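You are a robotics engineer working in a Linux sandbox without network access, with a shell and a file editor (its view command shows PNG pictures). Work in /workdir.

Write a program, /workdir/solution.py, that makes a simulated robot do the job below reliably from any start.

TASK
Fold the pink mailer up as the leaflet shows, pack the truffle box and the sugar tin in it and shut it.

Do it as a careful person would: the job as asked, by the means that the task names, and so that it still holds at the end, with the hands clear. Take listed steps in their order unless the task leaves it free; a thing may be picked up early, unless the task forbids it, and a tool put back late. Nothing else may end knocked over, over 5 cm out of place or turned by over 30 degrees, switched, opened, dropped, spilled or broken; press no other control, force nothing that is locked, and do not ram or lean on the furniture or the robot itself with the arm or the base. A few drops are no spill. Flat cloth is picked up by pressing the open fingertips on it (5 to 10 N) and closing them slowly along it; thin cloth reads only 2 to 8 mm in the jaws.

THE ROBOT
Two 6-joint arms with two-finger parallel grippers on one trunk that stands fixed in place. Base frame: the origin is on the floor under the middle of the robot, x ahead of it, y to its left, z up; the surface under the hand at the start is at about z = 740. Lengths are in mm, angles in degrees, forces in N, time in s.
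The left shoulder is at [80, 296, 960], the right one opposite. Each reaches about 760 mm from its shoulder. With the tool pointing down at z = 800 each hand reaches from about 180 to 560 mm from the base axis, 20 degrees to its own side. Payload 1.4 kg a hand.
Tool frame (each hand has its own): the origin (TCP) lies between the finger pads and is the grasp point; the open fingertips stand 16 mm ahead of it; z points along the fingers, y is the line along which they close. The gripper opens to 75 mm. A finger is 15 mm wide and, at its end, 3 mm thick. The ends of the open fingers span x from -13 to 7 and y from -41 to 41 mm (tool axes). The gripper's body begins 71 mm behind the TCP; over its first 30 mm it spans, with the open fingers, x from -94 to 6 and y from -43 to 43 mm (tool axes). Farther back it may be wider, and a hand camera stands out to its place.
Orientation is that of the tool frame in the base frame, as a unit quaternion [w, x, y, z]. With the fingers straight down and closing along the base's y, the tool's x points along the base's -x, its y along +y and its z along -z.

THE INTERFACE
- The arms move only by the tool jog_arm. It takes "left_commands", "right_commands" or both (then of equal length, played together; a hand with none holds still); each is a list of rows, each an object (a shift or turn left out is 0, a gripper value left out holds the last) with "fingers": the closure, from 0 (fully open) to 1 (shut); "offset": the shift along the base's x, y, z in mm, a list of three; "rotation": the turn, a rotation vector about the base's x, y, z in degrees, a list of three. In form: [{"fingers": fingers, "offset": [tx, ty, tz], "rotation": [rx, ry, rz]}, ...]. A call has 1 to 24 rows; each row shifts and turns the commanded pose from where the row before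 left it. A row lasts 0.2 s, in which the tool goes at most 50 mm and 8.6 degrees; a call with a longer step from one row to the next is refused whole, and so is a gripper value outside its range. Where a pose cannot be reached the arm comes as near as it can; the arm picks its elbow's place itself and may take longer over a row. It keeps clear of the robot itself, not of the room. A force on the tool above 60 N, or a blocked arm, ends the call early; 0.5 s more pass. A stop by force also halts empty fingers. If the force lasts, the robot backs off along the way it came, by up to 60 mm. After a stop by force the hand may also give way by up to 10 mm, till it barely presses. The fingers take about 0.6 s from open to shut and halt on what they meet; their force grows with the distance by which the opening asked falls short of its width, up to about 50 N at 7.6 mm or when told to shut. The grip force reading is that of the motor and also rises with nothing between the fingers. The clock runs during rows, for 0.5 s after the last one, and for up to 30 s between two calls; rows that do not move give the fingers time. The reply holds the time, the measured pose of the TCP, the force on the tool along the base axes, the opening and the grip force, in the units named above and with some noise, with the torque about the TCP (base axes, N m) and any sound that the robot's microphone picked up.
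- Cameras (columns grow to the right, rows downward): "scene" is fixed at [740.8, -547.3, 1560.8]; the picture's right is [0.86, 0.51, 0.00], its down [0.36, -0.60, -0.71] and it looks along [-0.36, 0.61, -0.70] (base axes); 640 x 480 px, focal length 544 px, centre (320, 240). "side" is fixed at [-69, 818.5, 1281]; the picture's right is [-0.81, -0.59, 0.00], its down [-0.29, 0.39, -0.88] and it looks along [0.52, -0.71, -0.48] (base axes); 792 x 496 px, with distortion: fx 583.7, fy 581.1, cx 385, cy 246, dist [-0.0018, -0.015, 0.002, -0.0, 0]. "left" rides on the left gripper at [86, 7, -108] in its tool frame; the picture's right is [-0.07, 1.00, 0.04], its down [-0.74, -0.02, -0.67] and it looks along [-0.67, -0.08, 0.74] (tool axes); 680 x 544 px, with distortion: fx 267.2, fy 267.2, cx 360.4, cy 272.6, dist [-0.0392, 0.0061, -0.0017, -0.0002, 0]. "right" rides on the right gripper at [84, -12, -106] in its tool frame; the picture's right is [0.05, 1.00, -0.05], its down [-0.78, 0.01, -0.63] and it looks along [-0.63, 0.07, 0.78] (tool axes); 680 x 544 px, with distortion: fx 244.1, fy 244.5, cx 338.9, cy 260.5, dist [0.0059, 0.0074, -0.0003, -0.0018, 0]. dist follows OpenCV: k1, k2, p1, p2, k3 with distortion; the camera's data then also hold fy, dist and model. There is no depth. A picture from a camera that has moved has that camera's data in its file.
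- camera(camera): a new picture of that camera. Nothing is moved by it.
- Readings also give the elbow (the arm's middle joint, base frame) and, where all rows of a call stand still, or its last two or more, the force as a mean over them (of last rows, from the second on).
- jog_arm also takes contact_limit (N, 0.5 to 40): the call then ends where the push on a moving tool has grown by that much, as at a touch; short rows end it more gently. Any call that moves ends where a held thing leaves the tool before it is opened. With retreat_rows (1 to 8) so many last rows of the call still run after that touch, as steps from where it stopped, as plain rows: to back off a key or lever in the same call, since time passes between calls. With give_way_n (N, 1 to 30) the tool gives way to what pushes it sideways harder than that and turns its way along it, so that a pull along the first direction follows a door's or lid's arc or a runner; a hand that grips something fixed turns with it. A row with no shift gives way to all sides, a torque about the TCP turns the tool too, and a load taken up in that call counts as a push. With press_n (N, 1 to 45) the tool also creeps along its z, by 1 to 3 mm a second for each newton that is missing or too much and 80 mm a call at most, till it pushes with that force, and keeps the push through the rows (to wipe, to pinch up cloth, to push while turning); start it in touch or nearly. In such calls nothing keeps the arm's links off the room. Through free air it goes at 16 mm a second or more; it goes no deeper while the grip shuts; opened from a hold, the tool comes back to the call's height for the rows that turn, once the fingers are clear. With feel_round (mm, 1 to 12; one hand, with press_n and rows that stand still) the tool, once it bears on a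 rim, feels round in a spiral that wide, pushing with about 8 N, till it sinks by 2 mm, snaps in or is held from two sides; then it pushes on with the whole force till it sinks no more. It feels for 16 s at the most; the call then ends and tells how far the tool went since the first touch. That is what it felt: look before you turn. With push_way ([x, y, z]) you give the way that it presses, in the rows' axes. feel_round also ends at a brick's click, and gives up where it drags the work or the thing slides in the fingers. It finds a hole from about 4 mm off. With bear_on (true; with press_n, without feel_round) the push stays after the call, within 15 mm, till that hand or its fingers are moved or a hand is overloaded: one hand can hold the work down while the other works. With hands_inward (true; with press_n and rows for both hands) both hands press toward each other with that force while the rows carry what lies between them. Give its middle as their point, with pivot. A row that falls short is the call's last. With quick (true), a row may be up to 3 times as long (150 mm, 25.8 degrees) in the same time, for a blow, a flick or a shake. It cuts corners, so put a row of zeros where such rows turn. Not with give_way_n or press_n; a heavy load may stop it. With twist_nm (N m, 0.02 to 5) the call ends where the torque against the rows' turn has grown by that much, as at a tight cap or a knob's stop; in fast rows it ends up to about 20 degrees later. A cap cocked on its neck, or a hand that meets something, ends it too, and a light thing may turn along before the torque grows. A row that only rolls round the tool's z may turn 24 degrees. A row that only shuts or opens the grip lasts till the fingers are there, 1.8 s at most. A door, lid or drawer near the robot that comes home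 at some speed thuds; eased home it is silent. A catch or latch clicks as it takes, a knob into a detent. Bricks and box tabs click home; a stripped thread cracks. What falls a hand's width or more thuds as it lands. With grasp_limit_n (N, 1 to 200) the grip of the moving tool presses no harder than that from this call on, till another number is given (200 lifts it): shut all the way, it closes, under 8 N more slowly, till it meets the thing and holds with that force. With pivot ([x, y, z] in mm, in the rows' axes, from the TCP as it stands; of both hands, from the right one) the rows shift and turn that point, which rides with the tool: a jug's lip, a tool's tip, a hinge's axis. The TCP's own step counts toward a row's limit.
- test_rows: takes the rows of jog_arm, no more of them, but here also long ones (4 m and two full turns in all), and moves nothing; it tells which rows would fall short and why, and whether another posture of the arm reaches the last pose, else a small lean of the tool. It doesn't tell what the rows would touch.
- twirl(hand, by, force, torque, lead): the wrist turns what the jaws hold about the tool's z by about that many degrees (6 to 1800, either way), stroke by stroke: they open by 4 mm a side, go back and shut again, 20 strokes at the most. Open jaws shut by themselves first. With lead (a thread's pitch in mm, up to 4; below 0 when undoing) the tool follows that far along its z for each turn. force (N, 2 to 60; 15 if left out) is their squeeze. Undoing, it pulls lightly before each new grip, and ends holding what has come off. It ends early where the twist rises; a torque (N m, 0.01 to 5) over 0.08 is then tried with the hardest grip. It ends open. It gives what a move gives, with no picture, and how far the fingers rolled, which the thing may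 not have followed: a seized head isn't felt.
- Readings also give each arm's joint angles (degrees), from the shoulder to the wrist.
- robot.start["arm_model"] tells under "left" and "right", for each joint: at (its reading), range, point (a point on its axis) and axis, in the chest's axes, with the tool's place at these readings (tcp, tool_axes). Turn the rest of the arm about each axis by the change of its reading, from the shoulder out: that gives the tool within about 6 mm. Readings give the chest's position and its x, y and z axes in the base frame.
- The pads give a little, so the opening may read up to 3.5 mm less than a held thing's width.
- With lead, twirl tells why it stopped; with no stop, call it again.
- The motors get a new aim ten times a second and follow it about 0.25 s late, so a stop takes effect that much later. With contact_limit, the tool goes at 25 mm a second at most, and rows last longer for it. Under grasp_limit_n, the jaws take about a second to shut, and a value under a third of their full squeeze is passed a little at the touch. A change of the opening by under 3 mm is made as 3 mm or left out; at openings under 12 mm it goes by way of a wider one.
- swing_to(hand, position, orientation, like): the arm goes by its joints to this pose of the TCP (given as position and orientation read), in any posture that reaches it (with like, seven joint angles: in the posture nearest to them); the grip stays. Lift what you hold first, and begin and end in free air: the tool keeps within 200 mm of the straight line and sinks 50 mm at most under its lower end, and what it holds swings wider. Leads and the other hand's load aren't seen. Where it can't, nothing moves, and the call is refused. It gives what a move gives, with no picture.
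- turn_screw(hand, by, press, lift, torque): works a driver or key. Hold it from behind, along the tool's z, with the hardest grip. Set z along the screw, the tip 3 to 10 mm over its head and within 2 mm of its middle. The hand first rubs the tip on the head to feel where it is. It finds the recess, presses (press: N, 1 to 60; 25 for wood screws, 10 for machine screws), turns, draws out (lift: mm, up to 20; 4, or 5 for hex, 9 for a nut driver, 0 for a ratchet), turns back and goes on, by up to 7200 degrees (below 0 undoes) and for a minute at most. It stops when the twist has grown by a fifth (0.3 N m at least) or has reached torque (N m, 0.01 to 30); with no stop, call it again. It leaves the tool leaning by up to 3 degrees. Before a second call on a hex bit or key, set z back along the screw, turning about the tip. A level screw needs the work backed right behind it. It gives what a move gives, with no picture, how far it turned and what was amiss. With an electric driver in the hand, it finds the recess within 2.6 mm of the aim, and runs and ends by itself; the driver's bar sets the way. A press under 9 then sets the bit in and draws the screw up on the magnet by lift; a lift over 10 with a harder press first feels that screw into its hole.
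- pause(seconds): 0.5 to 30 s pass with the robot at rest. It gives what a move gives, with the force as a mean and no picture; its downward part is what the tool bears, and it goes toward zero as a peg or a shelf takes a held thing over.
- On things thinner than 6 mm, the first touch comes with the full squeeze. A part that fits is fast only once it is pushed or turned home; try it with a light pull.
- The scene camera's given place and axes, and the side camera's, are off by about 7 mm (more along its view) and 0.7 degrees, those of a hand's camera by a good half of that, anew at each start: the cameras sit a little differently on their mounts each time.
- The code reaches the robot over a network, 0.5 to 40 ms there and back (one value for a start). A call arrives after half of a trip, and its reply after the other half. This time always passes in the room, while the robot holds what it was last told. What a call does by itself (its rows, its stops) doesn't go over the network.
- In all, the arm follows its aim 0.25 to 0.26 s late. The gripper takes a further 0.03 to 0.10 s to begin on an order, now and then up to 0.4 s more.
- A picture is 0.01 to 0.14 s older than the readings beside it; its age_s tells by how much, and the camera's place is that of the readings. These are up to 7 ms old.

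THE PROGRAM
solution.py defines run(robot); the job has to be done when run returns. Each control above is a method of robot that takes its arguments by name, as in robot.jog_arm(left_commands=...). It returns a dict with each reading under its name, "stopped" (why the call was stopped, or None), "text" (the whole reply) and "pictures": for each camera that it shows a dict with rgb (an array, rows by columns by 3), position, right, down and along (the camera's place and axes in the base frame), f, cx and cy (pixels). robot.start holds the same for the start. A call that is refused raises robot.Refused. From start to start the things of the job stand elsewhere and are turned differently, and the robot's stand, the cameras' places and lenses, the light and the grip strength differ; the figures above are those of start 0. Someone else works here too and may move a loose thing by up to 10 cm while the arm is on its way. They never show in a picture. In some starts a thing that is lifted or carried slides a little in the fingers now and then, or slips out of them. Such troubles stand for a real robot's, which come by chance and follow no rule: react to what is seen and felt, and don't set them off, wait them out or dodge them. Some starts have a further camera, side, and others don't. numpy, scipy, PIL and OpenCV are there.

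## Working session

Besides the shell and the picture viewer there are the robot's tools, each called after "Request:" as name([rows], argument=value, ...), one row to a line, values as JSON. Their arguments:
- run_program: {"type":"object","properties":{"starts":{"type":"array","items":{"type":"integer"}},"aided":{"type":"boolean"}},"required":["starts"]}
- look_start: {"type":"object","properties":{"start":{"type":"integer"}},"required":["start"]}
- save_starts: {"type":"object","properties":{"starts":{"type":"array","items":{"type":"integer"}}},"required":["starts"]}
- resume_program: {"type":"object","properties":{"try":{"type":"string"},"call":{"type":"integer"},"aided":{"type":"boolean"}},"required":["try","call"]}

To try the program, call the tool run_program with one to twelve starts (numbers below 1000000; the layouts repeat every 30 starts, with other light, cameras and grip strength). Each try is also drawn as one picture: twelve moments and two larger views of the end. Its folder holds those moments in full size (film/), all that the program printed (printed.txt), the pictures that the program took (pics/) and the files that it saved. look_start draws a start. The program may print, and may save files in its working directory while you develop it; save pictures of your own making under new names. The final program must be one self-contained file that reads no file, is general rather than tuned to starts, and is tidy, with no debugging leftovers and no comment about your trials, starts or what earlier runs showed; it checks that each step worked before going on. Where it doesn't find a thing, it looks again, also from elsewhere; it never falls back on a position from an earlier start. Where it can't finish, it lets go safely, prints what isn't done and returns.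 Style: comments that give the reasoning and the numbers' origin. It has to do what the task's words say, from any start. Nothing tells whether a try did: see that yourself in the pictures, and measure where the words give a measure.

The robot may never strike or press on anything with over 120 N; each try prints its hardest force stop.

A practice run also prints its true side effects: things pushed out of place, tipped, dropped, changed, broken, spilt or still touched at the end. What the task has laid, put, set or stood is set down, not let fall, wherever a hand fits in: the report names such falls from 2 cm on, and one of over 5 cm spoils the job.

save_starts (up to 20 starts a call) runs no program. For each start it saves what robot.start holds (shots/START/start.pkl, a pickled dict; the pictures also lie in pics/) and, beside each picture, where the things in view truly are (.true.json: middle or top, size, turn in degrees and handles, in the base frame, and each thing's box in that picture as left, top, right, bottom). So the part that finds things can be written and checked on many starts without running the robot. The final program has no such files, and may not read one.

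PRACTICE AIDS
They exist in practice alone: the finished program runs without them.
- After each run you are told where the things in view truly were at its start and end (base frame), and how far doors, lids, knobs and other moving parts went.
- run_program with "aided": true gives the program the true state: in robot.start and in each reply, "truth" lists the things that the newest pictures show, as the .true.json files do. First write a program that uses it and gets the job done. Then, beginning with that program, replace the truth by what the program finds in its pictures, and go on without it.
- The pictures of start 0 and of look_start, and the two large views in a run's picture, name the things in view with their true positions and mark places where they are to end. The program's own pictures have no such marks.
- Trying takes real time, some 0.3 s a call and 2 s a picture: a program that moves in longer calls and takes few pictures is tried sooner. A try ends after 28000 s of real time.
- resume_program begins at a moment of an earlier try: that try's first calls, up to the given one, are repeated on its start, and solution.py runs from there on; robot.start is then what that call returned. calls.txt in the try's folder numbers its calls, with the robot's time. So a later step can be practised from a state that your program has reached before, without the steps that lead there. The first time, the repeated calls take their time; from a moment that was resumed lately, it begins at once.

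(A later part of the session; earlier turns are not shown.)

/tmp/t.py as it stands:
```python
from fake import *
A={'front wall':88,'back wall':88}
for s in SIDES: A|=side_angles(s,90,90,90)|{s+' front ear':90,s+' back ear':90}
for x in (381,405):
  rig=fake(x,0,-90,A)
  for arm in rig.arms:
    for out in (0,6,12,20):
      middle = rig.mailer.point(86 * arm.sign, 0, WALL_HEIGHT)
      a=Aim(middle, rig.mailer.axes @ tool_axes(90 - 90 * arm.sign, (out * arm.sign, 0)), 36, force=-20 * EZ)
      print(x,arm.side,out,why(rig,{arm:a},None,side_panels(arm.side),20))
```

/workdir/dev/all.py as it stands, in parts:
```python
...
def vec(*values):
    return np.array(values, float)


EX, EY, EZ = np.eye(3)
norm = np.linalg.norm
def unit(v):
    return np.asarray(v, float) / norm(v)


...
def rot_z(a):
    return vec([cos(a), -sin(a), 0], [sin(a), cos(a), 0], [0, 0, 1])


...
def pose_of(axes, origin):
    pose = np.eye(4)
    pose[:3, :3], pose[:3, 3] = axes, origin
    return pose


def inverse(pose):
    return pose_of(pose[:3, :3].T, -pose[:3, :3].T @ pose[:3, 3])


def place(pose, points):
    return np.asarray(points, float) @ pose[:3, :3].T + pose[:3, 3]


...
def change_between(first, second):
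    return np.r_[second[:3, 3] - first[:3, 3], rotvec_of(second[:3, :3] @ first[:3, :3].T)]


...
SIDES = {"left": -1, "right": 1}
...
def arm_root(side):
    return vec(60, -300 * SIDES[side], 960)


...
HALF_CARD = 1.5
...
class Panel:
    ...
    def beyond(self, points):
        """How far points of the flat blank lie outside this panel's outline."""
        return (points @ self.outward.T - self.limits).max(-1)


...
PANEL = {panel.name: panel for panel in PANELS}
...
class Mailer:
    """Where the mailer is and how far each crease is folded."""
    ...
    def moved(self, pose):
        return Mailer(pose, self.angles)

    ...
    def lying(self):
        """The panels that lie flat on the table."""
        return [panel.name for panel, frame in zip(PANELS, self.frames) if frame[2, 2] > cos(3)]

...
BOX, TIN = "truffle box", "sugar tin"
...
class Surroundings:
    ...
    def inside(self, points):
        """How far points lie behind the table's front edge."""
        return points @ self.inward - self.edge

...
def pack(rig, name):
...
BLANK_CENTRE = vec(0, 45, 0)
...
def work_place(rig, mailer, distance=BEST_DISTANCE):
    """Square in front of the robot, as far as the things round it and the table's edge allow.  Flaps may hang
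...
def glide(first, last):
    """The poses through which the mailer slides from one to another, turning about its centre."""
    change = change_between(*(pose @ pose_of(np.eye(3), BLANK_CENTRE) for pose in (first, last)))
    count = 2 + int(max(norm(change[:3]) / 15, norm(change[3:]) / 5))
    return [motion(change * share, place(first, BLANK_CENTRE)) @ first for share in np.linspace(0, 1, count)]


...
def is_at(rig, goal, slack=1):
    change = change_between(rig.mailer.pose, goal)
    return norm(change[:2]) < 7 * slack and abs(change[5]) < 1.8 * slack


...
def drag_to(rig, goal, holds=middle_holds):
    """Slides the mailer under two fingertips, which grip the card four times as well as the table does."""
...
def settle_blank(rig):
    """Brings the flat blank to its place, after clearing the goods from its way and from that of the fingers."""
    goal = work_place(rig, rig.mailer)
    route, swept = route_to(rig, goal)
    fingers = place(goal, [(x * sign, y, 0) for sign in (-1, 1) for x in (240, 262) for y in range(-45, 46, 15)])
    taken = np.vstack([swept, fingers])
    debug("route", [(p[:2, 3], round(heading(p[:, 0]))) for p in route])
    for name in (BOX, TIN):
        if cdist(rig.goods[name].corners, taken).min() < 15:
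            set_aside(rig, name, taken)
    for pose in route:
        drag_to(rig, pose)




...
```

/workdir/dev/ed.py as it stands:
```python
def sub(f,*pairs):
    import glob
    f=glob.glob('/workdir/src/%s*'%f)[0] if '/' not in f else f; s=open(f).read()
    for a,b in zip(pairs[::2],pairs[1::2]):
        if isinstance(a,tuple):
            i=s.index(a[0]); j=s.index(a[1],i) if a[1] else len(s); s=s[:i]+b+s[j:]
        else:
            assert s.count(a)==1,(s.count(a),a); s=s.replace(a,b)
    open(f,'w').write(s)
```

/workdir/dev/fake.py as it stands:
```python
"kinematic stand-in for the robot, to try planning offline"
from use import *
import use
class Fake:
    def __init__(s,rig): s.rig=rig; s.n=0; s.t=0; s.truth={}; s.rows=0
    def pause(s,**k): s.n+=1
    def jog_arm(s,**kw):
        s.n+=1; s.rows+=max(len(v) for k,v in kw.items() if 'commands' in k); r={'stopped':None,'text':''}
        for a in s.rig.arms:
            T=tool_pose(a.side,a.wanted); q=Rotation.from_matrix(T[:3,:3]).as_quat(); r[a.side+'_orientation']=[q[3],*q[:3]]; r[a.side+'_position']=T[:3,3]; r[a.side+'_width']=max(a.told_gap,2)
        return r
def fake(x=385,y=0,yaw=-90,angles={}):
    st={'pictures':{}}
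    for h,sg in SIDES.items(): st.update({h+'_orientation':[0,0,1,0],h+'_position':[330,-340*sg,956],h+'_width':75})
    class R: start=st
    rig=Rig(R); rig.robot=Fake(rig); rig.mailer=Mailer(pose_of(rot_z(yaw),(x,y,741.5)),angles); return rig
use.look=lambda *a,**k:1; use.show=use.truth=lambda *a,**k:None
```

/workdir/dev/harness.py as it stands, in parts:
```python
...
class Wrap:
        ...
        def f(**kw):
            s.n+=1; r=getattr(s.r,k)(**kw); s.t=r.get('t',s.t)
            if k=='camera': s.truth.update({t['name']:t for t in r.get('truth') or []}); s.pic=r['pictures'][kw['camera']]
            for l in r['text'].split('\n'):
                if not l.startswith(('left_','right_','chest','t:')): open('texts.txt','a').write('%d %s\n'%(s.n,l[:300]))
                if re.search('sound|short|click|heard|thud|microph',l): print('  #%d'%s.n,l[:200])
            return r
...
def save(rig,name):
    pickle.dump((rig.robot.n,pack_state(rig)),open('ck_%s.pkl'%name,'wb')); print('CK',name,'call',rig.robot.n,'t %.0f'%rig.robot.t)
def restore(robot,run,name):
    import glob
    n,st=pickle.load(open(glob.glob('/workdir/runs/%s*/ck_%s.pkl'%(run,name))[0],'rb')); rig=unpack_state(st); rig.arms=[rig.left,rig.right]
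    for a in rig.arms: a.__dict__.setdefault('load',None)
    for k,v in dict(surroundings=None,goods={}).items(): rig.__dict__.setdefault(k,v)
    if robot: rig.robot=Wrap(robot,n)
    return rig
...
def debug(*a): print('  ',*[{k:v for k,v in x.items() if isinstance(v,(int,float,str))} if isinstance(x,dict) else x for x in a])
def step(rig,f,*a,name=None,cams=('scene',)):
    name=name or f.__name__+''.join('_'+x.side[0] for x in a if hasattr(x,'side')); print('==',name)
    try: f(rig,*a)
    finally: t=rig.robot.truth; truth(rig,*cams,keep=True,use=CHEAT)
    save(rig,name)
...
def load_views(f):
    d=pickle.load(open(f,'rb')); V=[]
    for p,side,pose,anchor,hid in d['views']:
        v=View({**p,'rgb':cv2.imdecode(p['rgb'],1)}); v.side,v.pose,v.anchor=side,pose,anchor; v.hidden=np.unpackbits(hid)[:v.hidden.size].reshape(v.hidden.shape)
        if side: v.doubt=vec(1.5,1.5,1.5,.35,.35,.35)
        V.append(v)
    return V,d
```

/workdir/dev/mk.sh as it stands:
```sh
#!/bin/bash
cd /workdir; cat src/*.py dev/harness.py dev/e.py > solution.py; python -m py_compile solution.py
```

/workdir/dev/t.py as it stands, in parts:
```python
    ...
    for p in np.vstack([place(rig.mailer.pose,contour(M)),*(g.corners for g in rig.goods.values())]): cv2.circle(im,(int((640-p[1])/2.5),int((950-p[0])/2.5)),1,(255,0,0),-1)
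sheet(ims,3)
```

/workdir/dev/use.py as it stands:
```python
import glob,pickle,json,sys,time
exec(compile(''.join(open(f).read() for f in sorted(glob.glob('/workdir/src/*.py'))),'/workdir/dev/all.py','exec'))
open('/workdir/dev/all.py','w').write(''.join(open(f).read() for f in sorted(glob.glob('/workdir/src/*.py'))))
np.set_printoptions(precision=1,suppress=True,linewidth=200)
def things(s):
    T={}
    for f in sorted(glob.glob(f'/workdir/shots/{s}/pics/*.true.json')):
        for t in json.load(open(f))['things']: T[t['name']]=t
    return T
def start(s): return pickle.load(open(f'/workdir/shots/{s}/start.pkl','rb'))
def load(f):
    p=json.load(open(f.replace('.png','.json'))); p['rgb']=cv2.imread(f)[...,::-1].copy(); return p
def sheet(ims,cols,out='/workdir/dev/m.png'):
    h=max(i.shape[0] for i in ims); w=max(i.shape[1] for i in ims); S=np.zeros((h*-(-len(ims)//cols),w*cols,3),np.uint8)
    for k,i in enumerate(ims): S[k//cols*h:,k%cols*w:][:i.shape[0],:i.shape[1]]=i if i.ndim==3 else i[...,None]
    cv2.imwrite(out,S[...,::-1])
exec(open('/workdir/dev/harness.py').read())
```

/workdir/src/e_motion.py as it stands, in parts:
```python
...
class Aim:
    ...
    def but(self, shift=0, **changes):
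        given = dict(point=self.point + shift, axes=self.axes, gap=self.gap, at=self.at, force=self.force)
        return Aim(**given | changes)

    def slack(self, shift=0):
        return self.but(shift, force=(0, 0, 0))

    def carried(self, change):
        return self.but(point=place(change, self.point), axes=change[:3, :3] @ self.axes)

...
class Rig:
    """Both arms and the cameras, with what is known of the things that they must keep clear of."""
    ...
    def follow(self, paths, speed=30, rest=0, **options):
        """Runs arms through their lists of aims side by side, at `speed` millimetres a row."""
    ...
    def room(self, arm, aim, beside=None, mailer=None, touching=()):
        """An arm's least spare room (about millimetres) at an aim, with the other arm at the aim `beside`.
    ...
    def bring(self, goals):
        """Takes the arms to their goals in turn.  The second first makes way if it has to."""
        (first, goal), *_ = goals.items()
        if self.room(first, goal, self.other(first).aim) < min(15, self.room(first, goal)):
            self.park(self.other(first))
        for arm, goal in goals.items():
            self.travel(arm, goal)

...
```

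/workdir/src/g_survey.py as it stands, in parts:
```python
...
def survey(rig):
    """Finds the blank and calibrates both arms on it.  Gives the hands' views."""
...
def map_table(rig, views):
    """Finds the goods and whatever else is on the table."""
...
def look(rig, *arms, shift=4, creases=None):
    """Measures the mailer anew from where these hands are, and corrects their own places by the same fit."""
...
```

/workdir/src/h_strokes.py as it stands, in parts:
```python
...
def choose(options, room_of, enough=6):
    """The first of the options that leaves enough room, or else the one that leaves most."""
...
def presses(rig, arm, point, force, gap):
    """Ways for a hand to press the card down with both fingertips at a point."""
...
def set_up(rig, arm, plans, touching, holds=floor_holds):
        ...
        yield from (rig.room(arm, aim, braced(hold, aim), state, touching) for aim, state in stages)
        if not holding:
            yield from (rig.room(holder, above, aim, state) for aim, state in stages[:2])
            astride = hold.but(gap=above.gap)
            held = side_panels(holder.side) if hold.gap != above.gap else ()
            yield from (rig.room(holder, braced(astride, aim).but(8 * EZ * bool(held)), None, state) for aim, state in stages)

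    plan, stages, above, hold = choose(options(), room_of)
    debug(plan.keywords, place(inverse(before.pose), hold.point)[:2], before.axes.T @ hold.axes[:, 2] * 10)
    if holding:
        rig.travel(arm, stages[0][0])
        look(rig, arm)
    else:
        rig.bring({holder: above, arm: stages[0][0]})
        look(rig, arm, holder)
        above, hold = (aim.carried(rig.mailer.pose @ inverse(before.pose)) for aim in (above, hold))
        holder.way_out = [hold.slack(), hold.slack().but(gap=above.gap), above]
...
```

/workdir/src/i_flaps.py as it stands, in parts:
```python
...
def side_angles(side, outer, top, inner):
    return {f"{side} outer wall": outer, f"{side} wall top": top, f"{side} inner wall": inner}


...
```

```bash
cd /workdir/dev; cat > t2.py <<'EOF'
from fake import *
G=use.__dict__
T={'front wall':89,'back wall':89,'left back ear':88,'right back ear':88,'left front ear':88,'right front ear':88}|side_angles('left',90,92,88)|side_angles('right',90,92,88)
for s in (4,5,13,19,22,27):
    V,d=load_views(f'../runs/086_start{s}/survey.pkl'); rig=restore(None,f'086_start{s}','cal'); rig.robot=Fake(rig); M=rig.mailer; print('start',s); t=time.time()
    rig.fixed_views=lambda:[v for v in V if not v.side]; rig.view=lambda a:[v for v in V if v.side==a.side][-1]
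    G['find_good']=find_good; map_table(rig,[v for v in V if v.side][:-2]); S=rig.surroundings
    G['find_good']=lambda v,n,l:rig.goods[n]; G['check_load']=lambda *a:0
    def jog(_j=rig.robot.jog_arm,**kw):
        r=_j(**kw)
        for a in SIDES: r[a+'_width']=max(r[a+'_width'],49)
        return r
    rig.robot.jog_arm=jog
    try:
        dbg=G['debug']; G['debug']=lambda *a:0; settle_blank(rig); G['debug']=dbg
        rig.mailer=Mailer(pose_of(rot_z(-90),(418,0,M.middle[2])),T)
        pack(rig,BOX); pack(rig,TIN)
    except Trouble as e: print(e,traceback.extract_tb(e.__traceback__)[1:4])
    print('  %.0f s'%(time.time()-t))
EOF
python t2.py 2>&1 | tail -80
```

```text
start 4
   truffle box [419.9 320.  743.7] [419.9 320.  743.7] [114.1  50.   23.9]
   width 49
   room 1
   ('0', '1 r rwt f(5,14); 2 r row f(5,14); 6 r rfe f(5,14)') [ 91. -30.] [-7.9  0.  -6.2]
   {'pitch': 21.999999999999993} [ 91. -30.] [-7.9  0.  -6.2]
   sugar tin [ 369.6 -357.2  742. ] [ 369.6 -357.2  742. ] [56.7 56.7 20.5]
   width 49
   room 1
   ('0', '1 l lwt f(5,14); 3 l low f(5,14)') [-91. -22.] [ 7.3 -0.  -6.8]
   {'pitch': 19, 'box_width': np.float64(50.0)} [-91. -22.] [ 7.3 -0.  -6.8]
  5 s
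start 5
   truffle box [620.  300.  745.2] [620.  300.  745.2] [114.1  50.   23.9]
   width 49
   room 1
   ('0', '1 r rwt f(5,14); 2 r row f(5,14)') [ 91. -22.] [-7.9  0.  -6.2]
   {'pitch': 29.155729238481648} [ 91. -22.] [-7.9  0.  -6.2]
   sugar tin [ 370.6 -370.8  742.6] [ 370.6 -370.8  742.6] [51.5 51.5 18.7]
   width 49
   room 1
   ('0', '1 l lwt f(5,14); 3 l low f(5,14)') [-91. -22.] [ 7.3 -0.  -6.8]
   {'pitch': 19, 'box_width': np.float64(50.0)} [-91. -22.] [ 7.3 -0.  -6.8]
  8 s
start 13
   room 3
   travel l -5 ends -26 55 at 0/37 -32 l tf h(-44,-122); -30 l l h(-44,-100)
no free way for the left arm [<FrameSummary file /workdir/dev/all.py, line 1724 in pack>, <FrameSummary file /workdir/dev/all.py, line 1625 in pick_up>, <FrameSummary file /workdir/dev/all.py, line 838 in bring>]
  5 s
start 19
   truffle box [560.  280.  750.7] [560.  280.  750.7] [114.1  50.   23.9]
   width 49
   room 1
   ('0', '1 r rwt f(5,14); 2 r row f(5,14)') [ 91. -22.] [-7.9  0.  -6.2]
   {'pitch': 19.999999999999993} [ 91. -22.] [-7.9  0.  -6.2]
   sugar tin [ 454.  -329.6  748. ] [ 454.  -329.6  748. ] [51.  51.  18.5]
   width 49
   room 1
   ('0', '1 l lwt f(5,14); 3 l low f(5,14)') [-91. -22.] [ 7.3 -0.  -6.8]
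   {'pitch': 19, 'box_width': np.float64(50.0)} [-91. -22.] [ 7.3 -0.  -6.8]
  6 s
start 22
   truffle box [519.9 260.  753. ] [519.9 260.  753. ] [114.1  50.   23.9]
   width 49
   room 1
   ('0', '1 r rwt f(5,14); 2 r row f(5,14); 6 r rfe f(5,14)') [ 91. -30.] [-7.9  0.  -6.2]
   {'pitch': 22.000000000000007} [ 91. -30.] [-7.9  0.  -6.2]
   sugar tin [ 353.2 -306.3  750.2] [ 353.2 -306.3  750.2] [50.8 50.8 18.4]
   width 49
   room 1
   ('0', '1 l lwt f(5,14); 3 l low f(5,14)') [-91. -22.] [ 7.3 -0.  -6.8]
   {'pitch': 19, 'box_width': np.float64(50.0)} [-91. -22.] [ 7.3 -0.  -6.8]
  6 s
start 27
   travel l -5 ends -22 36 at 0/55 -29 l l f(-72,-53); -10 l tf link-1
no free way for the left arm [<FrameSummary file /workdir/dev/all.py, line 1724 in pack>, <FrameSummary file /workdir/dev/all.py, line 1625 in pick_up>, <FrameSummary file /workdir/dev/all.py, line 838 in bring>]
  4 s
```

```bash
cd /workdir/dev; cat > p.py <<'EOF'
from ed import sub
sub('j2', '''def settle_blank(rig):''','''def slide_tray(rig, arm):
    """With the lid off the table, the tray can go to the best place, led by the hand that holds its ear."""
    goal = work_place(rig, rig.mailer)
    if not is_at(rig, goal):
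        move = goal @ inverse(rig.mailer.pose)
        rig.move(arm, arm.aim.but(force=-4 * EZ), arm.aim.carried(move).but(force=-4 * EZ), arm.aim.carried(move), speed=10)
        arm.way_out, rig.mailer = [aim.carried(move) for aim in arm.way_out], rig.mailer.moved(goal)


def settle_blank(rig):''')
EOF
python p.py; cat > e.py <<'EOF'
CHEAT=True; VERBOSE=False
def recentre(rig):
    goal=work_place(rig,rig.mailer)
    if not is_at(rig,goal,1.7): drag_to(rig,goal)
def sequence(rig):
    L,R=rig.arms
    return [(settle_blank,),(crease_front_wall,R),(crease_back_ear,L),(crease_back_ear,R),(recentre,),(crease_front_ear,L),(crease_front_ear,R),
     (crease_side,L),(crease_side,R),(raise_side,L),(raise_side,R),(raise_back_wall,L),(slide_tray,L),(plumb_front_wall,R),(roll_side,R),(latch_side,R),(let_go,L),
     (roll_side,L),(latch_side,L),(let_go,R),(pack,BOX),(pack,TIN),(crease_wing,R),(crease_wing,L),(crease_tuck,R),(close_lid,R)]
def sname(f,*a): return f.__name__+''.join('_'+(x.side[0] if hasattr(x,'side') else x.split()[-1]) for x in a)
def go(rig,after=None,until=None):
    S=sequence(rig); N=[sname(*s) for s in S]
    for s in S[N.index(after)+1 if after else 0:N.index(until)+1 if until else None]: step(rig,*s,name=sname(*s))
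_show,_truth=show,truth
def main(robot):
    global show,truth
    show=lambda *a,**k:0
    truth=lambda rig,*c,**k:_truth(rig,*c,**k) if k else 0
    rig=Rig(Wrap(robot)); V=survey(rig); map_table(rig,V); save(rig,'cal')
    go(rig)
EOF
sed -i "s/pickle.dump((rig.robot.n,pack_state(rig)),open('ck_%s.pkl'%name,'wb')); print('CK',name,'call',rig.robot.n,'t %.0f'%rig.robot.t)/pickle.dump((rig.robot.n,pack_state(rig)),open('ck_%s.pkl'%name,'wb')); open('cks.txt','a').write('%s %d %.0f\\\\n'%(name,rig.robot.n,rig.robot.t))/" harness.py; grep -n "cks.txt" harness.py; ./mk.sh
```

```text
61:    pickle.dump((rig.robot.n,pack_state(rig)),open('ck_%s.pkl'%name,'wb')); open('cks.txt','a').write('%s %d %.0f\n'%(name,rig.robot.n,rig.robot.t))
```

Request:
run_program(starts=[4,5], aided=true)

```text
start 4: the program crashed; ended at 168 s after 91 calls; force stops 0; side effects: gift is still touched; gift back is still touched; picture: runs/087_start4/film.png
truly, at the start (base frame, mm): pink mailer middle [333.0, 15.0, 734.0], turned -102.0 degrees; truffle box middle [288.0, 256.0, 743.0], turned -140.0 degrees; pink mailer inside top [337.0, 14.0, 735.0], turned -102.0 degrees; sugar tin middle [386.0, -351.0, 742.0], turned -141.0 degrees; pink mailer left outer wall middle [360.0, 140.0, 734.0], turned to -0.0 degrees (shut 90.0, open 0.0); pink mailer left wall top middle [367.0, 176.0, 734.0], turned to -0.0 degrees (shut 90.0, open 0.0); pink mailer left inner wall middle [375.0, 211.0, 734.0], turned to -0.0 degrees (shut 90.0, open 0.0); pink mailer left back ear middle [446.0, 110.0, 734.0], turned to 0.0 degrees (shut 90.0, open 0.0); pink mailer left front ear middle [268.0, 148.0, 734.0], turned to -0.0 degrees (shut 90.0, open 0.0); pink mailer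 right outer wall middle [306.0, -109.0, 734.0], turned to -0.0 degrees (shut 90.0, open 0.0); pink mailer right wall top middle [299.0, -145.0, 734.0], turned to 0.0 degrees (shut 90.0, open 0.0); pink mailer right inner wall middle [291.0, -180.0, 734.0], turned to 0.0 degrees (shut 90.0, open 0.0); pink mailer right back ear middle [398.0, -117.0, 734.0], turned to 0.0 degrees (shut 90.0, open 0.0); pink mailer back wall middle [424.0, -4.0, 734.0], turned to -0.0 degrees (shut 90.0, open 0.0); pink mailer right front ear middle [220.0, -79.0, 734.0], turned to -0.0 degrees (shut 90.0, open 0.0); pink mailer front wall middle [243.0, 35.0, 734.0], turned to 0.0 degrees (shut 90.0, open 0.0)
truly, at the end (base frame, mm): pink mailer middle [341.0, 11.0, 734.0], turned -100.0 degrees; truffle box middle [415.0, 326.0, 743.0], turned -170.0 degrees; pink mailer inside top [345.0, 11.0, 735.0], turned -100.0 degrees; sugar tin middle [386.0, -351.0, 742.0], turned -141.0 degrees; pink mailer front wall middle [250.0, 27.0, 734.0], turned to 0.0 degrees (shut 90.0, open 0.0); pink mailer back wall middle [432.0, -5.0, 734.0], turned to -0.0 degrees (shut 90.0, open 0.0); pink mailer left outer wall middle [363.0, 136.0, 734.0], turned to 0.0 degrees (shut 90.0, open 0.0); pink mailer left back ear middle [451.0, 110.0, 734.0], turned to 0.0 degrees (shut 90.0, open 0.0); pink mailer right front ear middle [231.0, -87.0, 734.0], turned to 0.0 degrees (shut 90.0, open 0.0); pink mailer left wall top middle [370.0, 173.0, 734.0], turned to -0.0 degrees (shut 90.0, open 0.0); pink mailer left front ear middle [272.0, 142.0, 734.0], turned to 0.0 degrees (shut 90.0, open 0.0); pink mailer left inner wall middle [376.0, 208.0, 734.0], turned to -0.0 degrees (shut 90.0, open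 0.0); pink mailer right outer wall middle [319.0, -114.0, 734.0], turned to 0.0 degrees (shut 90.0, open 0.0); pink mailer lid middle [522.0, -21.0, 734.0], turned to 0.0 degrees (shut 90.0, open 0.0); pink mailer left lid wing middle [541.0, 85.0, 734.0], turned to 0.0 degrees (shut 90.0, open 0.0); pink mailer right back ear middle [411.0, -119.0, 734.0], turned to 0.0 degrees (shut 90.0, open 0.0)
truly, parts that move: pink mailer left outer wall turns from 90 (shut) to 0 (open) degrees: -0 at the start, -0 to -0 on the way, 0 at the end; pink mailer left wall top turns from 90 (shut) to 0 (open) degrees: -0 at the start, -0 to -0 on the way, -0 at the end; pink mailer left inner wall turns from 90 (shut) to 0 (open) degrees: -0 at the start, -0 to -0 on the way, -0 at the end; pink mailer left back ear turns from 90 (shut) to 0 (open) degrees: 0 at the start, 0 to 0 on the way, 0 at the end; pink mailer left front ear turns from 90 (shut) to 0 (open) degrees: -0 at the start, -0 to -0 on the way, 0 at the end; pink mailer right outer wall turns from 90 (shut) to 0 (open) degrees: -0 at the start, -0 to -0 on the way, 0 at the end; pink mailer right wall top turns from 90 (shut) to 0 (open) degrees: 0 at the start, 0 to 0 on the way, 0 at the end; pink mailer right inner wall turns from 90 (shut) to 0 (open) degrees: 0 at the start, 0 to 0 on the way, -0 at the end
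   travel r -3 ends 21 34 at 0/16 22 r own [30 17 84 77  0 30]
Calibrated on 18 pictures to 0.8 mm.
== settle_blank
   route [(array([342.,   0.]), -90)]
   truffle box [285.4 254.  745.6] [286.7 252.2 745.5] [94.2 41.3 19.7]
   width 41.4
   load [ 1.1 -1.6  9.1] [-0.4 -0.1 12.2] 0.010411872823624092
   drag left 4 [-11.3   8.5 -12.2]
   drag left 4 [ -9.8   7.5 -11.6]
   drag left 4 [ -9.4   5.9 -11.4]
   drag left 4 [ -7.4   6.3 -11.1]
   drag left 4 [ -8.    5.3 -11.2]
   drag left 4 [ -7.1   5.6 -11. ]
  #84 TRUE  [341, 11, 734] -100  
== crease_front_wall_r
   room -1
   ('0', '-1 r own [ 67  31 112  24  -2 -14]') [-45.  33.] [ 6.3 -1.5 -7.7]
   {'name': 'front wall', 'last': 45, 'across': 26, 'pitch': 8} [-45.  33.] [ 6.3 -1.5 -7.7]
  #90 right hand out of reach, approached as far as the arm can: row 1 (row 1: the arm would meet the robot's body; short by 7.0 mm and 1.0 degrees)
   out of reach [-0.2, -1.2, 31.0] [0.8, -0.2, 0.7]
  #91 TRUE  [341, 11, 734] -100  
FAIL Trouble('a move ended early: out of reach') [('go', 2111), ('step', 2034), ('crease_front_wall', 1343), ('scoop', 1314), ('work', 2083), ('work', 1218), ('follow', 753)]

start 5: the program crashed; ended at 355 s after 182 calls; force stops 0; side effects: none; picture: runs/087_start5/film.png
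truly, at the start (base frame, mm): pink mailer middle [503.0, -62.0, 736.0], turned 65.0 degrees; truffle box middle [437.0, 260.0, 746.0], turned -16.0 degrees; pink mailer inside top [500.0, -60.0, 738.0], turned 65.0 degrees; sugar tin middle [369.0, -367.0, 744.0], turned 86.0 degrees; pink mailer right lid wing middle [380.0, 112.0, 736.0], turned to 0.0 degrees (shut 90.0, open 0.0); pink mailer tuck flap middle [257.0, 51.0, 736.0], turned to -0.0 degrees (shut 90.0, open 0.0); pink mailer lid middle [336.0, 15.0, 736.0], turned to -0.0 degrees (shut 90.0, open 0.0); pink mailer right back ear middle [469.0, 82.0, 736.0], turned to -0.0 degrees (shut 90.0, open 0.0); pink mailer back wall middle [419.0, -23.0, 736.0], turned to -0.0 degrees (shut 90.0, open 0.0); pink mailer left lid wing middle [291.0, -83.0, 736.0], turned to 0.0 degrees (shut 90.0, open 0.0); pink mailer left inner wall middle [420.0, -244.0, 736.0], turned to 0.0 degrees (shut 90.0, open 0.0); pink mailer left back ear middle [372.0, -129.0, 736.0], turned to 0.0 degrees (shut 90.0, open 0.0); pink mailer left wall top middle [435.0, -211.0, 736.0], turned to 0.0 degrees (shut 90.0, open 0.0); pink mailer left outer wall middle [450.0, -177.0, 736.0], turned to -0.0 degrees (shut 90.0, open 0.0); copper post middle [367.0, 340.0, 766.0], turned 24.0 degrees; pink mailer right outer wall middle [556.0, 54.0, 736.0], turned to -0.0 degrees (shut 90.0, open 0.0)
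truly, at the end (base frame, mm): pink mailer middle [444.0, -19.0, 736.0], turned 30.0 degrees; truffle box middle [606.0, 285.0, 746.0], turned 15.0 degrees; pink mailer inside top [441.0, -16.0, 738.0], turned 30.0 degrees; sugar tin middle [369.0, -367.0, 744.0], turned 86.0 degrees; pink mailer right back ear middle [498.0, 118.0, 736.0], turned to 0.0 degrees (shut 90.0, open 0.0); pink mailer right outer wall middle [553.0, 45.0, 736.0], turned to 0.0 degrees (shut 90.0, open 0.0); pink mailer right wall top middle [585.0, 64.0, 736.0], turned to 0.0 degrees (shut 90.0, open 0.0); pink mailer front wall middle [490.0, -99.0, 736.0], turned to 0.2 degrees (shut 90.0, open 0.0); pink mailer back wall middle [397.0, 61.0, 736.0], turned to -0.0 degrees (shut 90.0, open 0.0); pink mailer right inner wall middle [616.0, 82.0, 736.0], turned to 0.0 degrees (shut 90.0, open 0.0); pink mailer right front ear middle [590.0, -39.0, 736.0], turned to 0.0 degrees (shut 90.0, open 0.0); pink mailer right lid wing middle [443.0, 194.0, 736.0], turned to 0.0 degrees (shut 90.0, open 0.0); pink mailer left front ear middle [389.0, -156.0, 736.0], turned to 0.0 degrees (shut 90.0, open 0.0); pink mailer lid middle [351.0, 139.0, 736.0], turned to 0.0 degrees (shut 90.0, open 0.0); pink mailer left outer wall middle [334.0, -83.0, 736.0], turned to 0.0 degrees (shut 90.0, open 0.0); pink mailer left wall top middle [302.0, -102.0, 736.0], turned to -0.0 degrees (shut 90.0, open 0.0)
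truly, parts that move: pink mailer right lid wing turns from 90 (shut) to 0 (open) degrees: 0 at the start, 0 to 0 on the way, 0 at the end; pink mailer tuck flap turns from 90 (shut) to 0 (open) degrees: -0 at the start, -0 to -0 on the way, -0 at the end; pink mailer lid turns from 90 (shut) to 0 (open) degrees: -0 at the start, -0 to -0 on the way, 0 at the end; pink mailer right back ear turns from 90 (shut) to 0 (open) degrees: -0 at the start, -0 to -0 on the way, 0 at the end; pink mailer back wall turns from 90 (shut) to 0 (open) degrees: -0 at the start, -0 to -0 on the way, -0 at the end; pink mailer left lid wing turns from 90 (shut) to 0 (open) degrees: 0 at the start, 0 to 0 on the way, 0 at the end; pink mailer left inner wall turns from 90 (shut) to 0 (open) degrees: 0 at the start, 0 to 0 on the way, -0 at the end; pink mailer left back ear turns from 90 (shut) to 0 (open) degrees: 0 at the start, 0 to 0 on the way, 0 at the end
Calibrated on 18 pictures to 1.1 mm.
== settle_blank
   route [(array([410.,   0.]), -90)]
   truffle box [444.9 255.1 743.3] None None
   room 4
   truffle box [367.7 277.2 743.3] [365.4 279.1 743.4] [99.5 43.6 20.8]
   width 43.9
   load [ 4.9 -1.2 14. ] [-1.8 -0.7 15.5] 0.016259711476452863
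   drag right 32 [-25.5 -19.1  -0.3]
   drag right 4 [ 1.9 10.2  0.6]
   drag left 2 [ -9.2 -13.8   3.8]
   drag right 2 [ 9.3  6.8 -0.7]
   drag left 2 [ 0.7 -5.4  1.8]
   drag right 2 [ 4.8  5.6 -0.5]
  #98 TRUE  [437, -17, 736] 29  
== crease_front_wall_r
   {'name': 'front wall', 'last': 45, 'across': 26, 'pitch': 16} [-45.  33.] [ 6.1 -1.9 -7.7]
   {'name': 'front wall', 'last': 154, 'across': 50, 'pitch': 20, 'tilt': 12} [-70.  33.] [ 6.2 -1.7 -7.7]
  #127 TRUE  [439, -19, 736] 29  
== crease_back_ear_l
   {'name': 'left back ear', 'last': 50, 'across': 85, 'pitch': 0} [-20.  85.] [-5.6  3.2 -7.7]
   {'name': 'left back ear', 'last': 148, 'across': 85, 'pitch': 20, 'tilt': 12} [45. 85.] [-5.3  3.6 -7.7]
  #154 TRUE  [441, -14, 736] 30  
== crease_back_ear_r
   {'name': 'right back ear', 'last': 50, 'across': 85, 'pitch': 0} [-70.  85.] [ 1.1  2.3 -9.7]
   {'name': 'right back ear', 'last': 148, 'across': 85, 'pitch': 20, 'tilt': 12} [-70.  85.] [ 1.1  2.4 -9.7]
  #180 TRUE  [444, -19, 736] 30  
== recentre
  #181 TRUE  [444, -19, 736] 30  
== crease_front_ear_l
   room -inf
  #182 TRUE  [444, -19, 736] 30  
FAIL Trouble('the hands find no room') [('go', 2111), ('step', 2034), ('crease_front_ear', 1423), ('turn_flap', 1409), ('set_up', 1197), ('choose', 1121)]
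```

View /workdir/runs/087_start4/film.png

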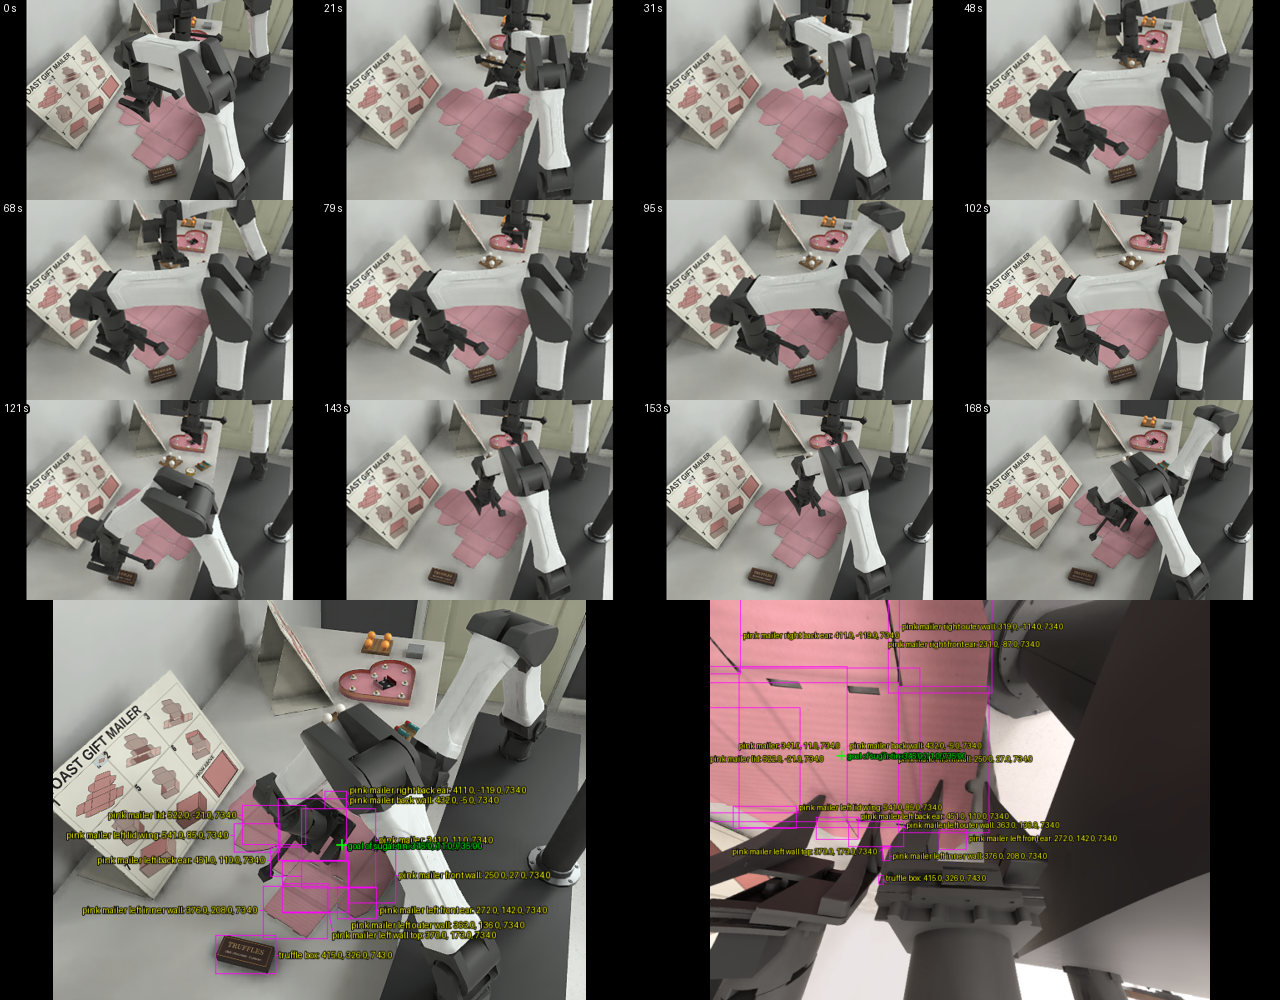

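```bash
cd /workdir/runs/087_start4; ls . pics | head -80 | tr '\n' ' '; sed -n 60,75p calls.txt | cut -c1-400; cat cks.txt; cat texts.txt | cut -c1-200 | sort -k2 | awk '{$1="";print}' | uniq -c | sort -rn | head
```

```text
.: calls.txt ck_cal.pkl ck_settle_blank.pkl cks.txt film film.png look068.pkl look071.pkl look074.pkl look077.pkl look080.pkl look083.pkl look088.pkl p084_scene.jpg p091_scene.jpg pics printed.txt solution.py texts.txt  pics: 000_left.json 000_left.png 000_right.json 000_right.png 000_scene.json 000_scene.png 000_side.json 000_side.png 005_left.json 005_left.png 008_left.json 008_left.png 010_left.json 010_left.png 012_left.json 012_left.png 015_left.json 015_left.png 019_left.json 019_left.png 022_left.json 022_left.png 024_left.json 024_left.png 027_left.json 027_left.png 031_right.json 031_right.png 034_right.json 034_right.png 036_right.json 036_right.png 038_right.json 038_right.png 041_right.json 041_right.png 045_right.json 045_right.png 048_right.json 048_right.png 050_right.json 050_right.png 053_right.json 053_right.png 059_left.json 059_left.png 066_right.json 066_right.png 069_left.json 069_left.png 071_right.json 071_right.png 072_scene.json 072_scene.png 073_side.json 073_side.png 076_left.json 076_left.png 60 112.9 s jog_arm
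61 114.5 s jog_arm
62 114.5 s camera
63 117.3 s jog_arm
64 118.8 s jog_arm
65 120.5 s jog_arm
66 123.5 s jog_arm
67 127.0 s jog_arm
68 127.0 s camera
69 128.7 s jog_arm
70 132.2 s jog_arm
71 132.2 s camera
72 133.9 s jog_arm
73 137.4 s jog_arm
74 137.4 s camera
75 139.1 s jog_arm
cal 56 100
settle_blank 84 153
     36  taken
      9  left joints allow a turn about the tool's z of: [120.0, -120.0]
      7  left joints allow a turn about the tool's z of: [130.0, -110.0]
      5  left joints allow a turn about the tool's z of: [30.0, -210.0]
      3  right joints allow a turn about the tool's z of: [130.0, -110.0]
      3  left joints allow a turn about the tool's z of: [110.0, -130.0]
      2  right joints allow a turn about the tool's z of: [210.0, -30.0]
      2  right joints allow a turn about the tool's z of: [140.0, 0.0]
      2  right joints allow a turn about the tool's z of: [120.0, -120.0]
      2  left joints allow a turn about the tool's z of: [20.0, -60.0]
```

```bash
cd /workdir/dev
cat > p.py <<'EOF'
from ed import sub
sub('j2', ('def middle_holds','def slide_tray'),'''def flat_holds(rig, arm, moves):
    """Holds on the flat card, at those points that stay longest and farthest on this hand's side."""
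    mailer, homeward = rig.mailer, unit(arm_root(arm.side) * (1, 1, 0) - (250, 0, 0))
    grid = vec(*itertools.product(range(-130, 131, 13), range(-100, 200, 13), [HALF_CARD]))
    points = place(mailer.pose, grid[np.min([PANEL[name].beyond(grid) for name in mailer.lying()], 0) < -18])
    ways = vec(*(place(move, points) for move in moves))
    aside = (ways - [place(move, [mailer.point(*BLANK_CENTRE)]) for move in moves]) @ homeward
    usable = np.cumprod((aside > 55) & (rig.surroundings.inside(ways) > 15) & (np.abs(ways[..., 0] - 430) < 170), 0)
    merit = 100 * usable.sum(0) + np.minimum(aside, 125).min(0)
    for _ in range(4):
        point = points[merit.argmax()]
        merit[norm(points - point, axis=1) < 30] = -np.inf
        for press in presses(rig, arm, point, 8, 0):
            yield press.slack(45 * EZ), press


def drag_to(rig, goal, holds=flat_holds):
    """Slides the mailer under the fingertips of both hands, which grip the card far better than the table does."""
    for _ in range(8):
        if is_at(rig, goal):
            return
        mailer = rig.mailer
        moves = [pose @ inverse(mailer.pose) for pose in glide(mailer.pose, goal)][:14]

        def led(aim, move):
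            """Shut fingertips just swivel on the card."""
            return aim.carried(move) if aim.gap else aim.but(point=place(move, aim.point))

        def reach(arm, aims, others=(None, None)):
            for count, move in enumerate(moves):
                if min(rig.room(arm, led(aim, move), other and led(other, move), mailer.moved(move @ mailer.pose))
                       for aim, other in zip(aims, others)) < 0:
                    return count
            return len(moves)

        chosen = {}
        for arm in rig.arms:
            chosen[arm] = choose(holds(rig, arm, moves), lambda aims: [10 * reach(arm, aims, *chosen.values()) - 20],
                                 enough=10 * len(moves) - 20)
            moves = moves[:reach(arm, *list(chosen.values())[::-1])]
        rig.bring({arm: above for arm, (above, _) in chosen.items()})
        paths = {}
        for arm, (above, hold) in chosen.items():
            aims = [led(hold, move).but(force=-8 * EZ) for move in moves]
            pulled = [aim.but(force=aim.force + 2.2 * (aim.point - before.point) / max(norm(aim.point - before.point), 3))
                      for before, aim in zip(aims, aims[1:])]
            paths[arm] = [hold.slack(), aims[0], *pulled, aims[-1].slack(), led(above, moves[-1])]
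        rig.follow(paths, speed=15)
        rig.mailer = mailer.moved(moves[-1] @ mailer.pose)
        look(rig, *rig.arms, shift=10)
        debug("drag", *(place(inverse(mailer.pose), hold.point)[:2] for _, hold in chosen.values()), len(moves), change_between(moves[-1] @ mailer.pose, rig.mailer.pose)[[0, 1, 5]])


''')
EOF
python p.py; sed -i 's/^sheet(ims,3)//' t.py; python t.py 2>&1 | grep -v "width\|truffle\|sugar"
```

```text
/workdir/dev/t.py:19: RuntimeWarning: All-NaN slice encountered
  im=np.clip(np.nan_to_num(np.nanmedian(L,0))*190,0,255).astype(np.uint8); im[S.distance(P)<-1]=(0,0,255); im[abs(S.inside(P))<1.5]=(0,255,0); ims.append(im)
start 4
   route [(array([342.,   0.]), -90)]
   drag [-130.  -35.] [117. -35.] 4 [0. 0. 0.]
  2 s
start 5
   route [(array([410.,   0.]), -90)]
   drag [  0. 199.] [-130.  -22.] 14 [0. 0. 0.]
   drag [-117.   95.] [  -0. -100.] 14 [0. 0. 0.]
   drag [-130.  -35.] [ 65. -87.] 6 [0. 0. 0.]
  6 s
start 13
   route [(array([426.,   0.]), -90)]
   room 3
   drag [-130.  -35.] [117. -35.] 14 [0. 0. 0.]
   drag [-130.  -35.] [117. -35.] 3 [0. 0. 0.]
  4 s
start 19
   route [(array([422.,   0.]), -90)]
   drag [-130.  -35.] [130. -35.] 8 [0. 0. 0.]
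  3 s
start 22
   route [(array([362.,   0.]), -90)]
   drag [-130.  -35.] [130. -22.] 8 [0. 0. 0.]
  4 s
start 27
   route [(array([368. ,  13.1]), -81), (array([367.5,  20.1]), -90), (array([386.,   0.]), -90)]
   drag [-130.  -35.] [  52. -100.] 7 [0. 0. 0.]
   drag [-130.  -35.] [  65. -100.] 3 [0. 0. 0.]
   drag [-130.  -35.] [  65. -100.] 3 [0. 0. 0.]
  3 s
```

```bash
cd /workdir/dev; cat > p.py <<'EOF'
from ed import sub
sub('j2', 'def drag_to(rig, goal, holds=flat_holds):','def drag_to(rig, goal, slack=1, holds=flat_holds):','''        if is_at(rig, goal):
            return''','''        if is_at(rig, goal, slack):
            return''','drag_to(rig, pose)','drag_to(rig, pose, 1 if pose is goal else 2)',
 'unit(arm_root(arm.side) * (1, 1, 0) - (250, 0, 0))','unit((-0.2, -arm.sign, 0))')
sub('h_','''    debug(plan.keywords, place''','''    note(plan.keywords, place''')
sub('/workdir/dev/harness.py','def step(','''def note(*a): open('notes.txt','a').write(' '.join(str({k:v for k,v in x.items() if isinstance(v,(int,float,str))} if isinstance(x,dict) else x) for x in a)+'\\n')
def step(''',"print('==',name)","print('==',name,end=' ')")
EOF
python p.py; ./mk.sh
```

```text
(no output)
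```

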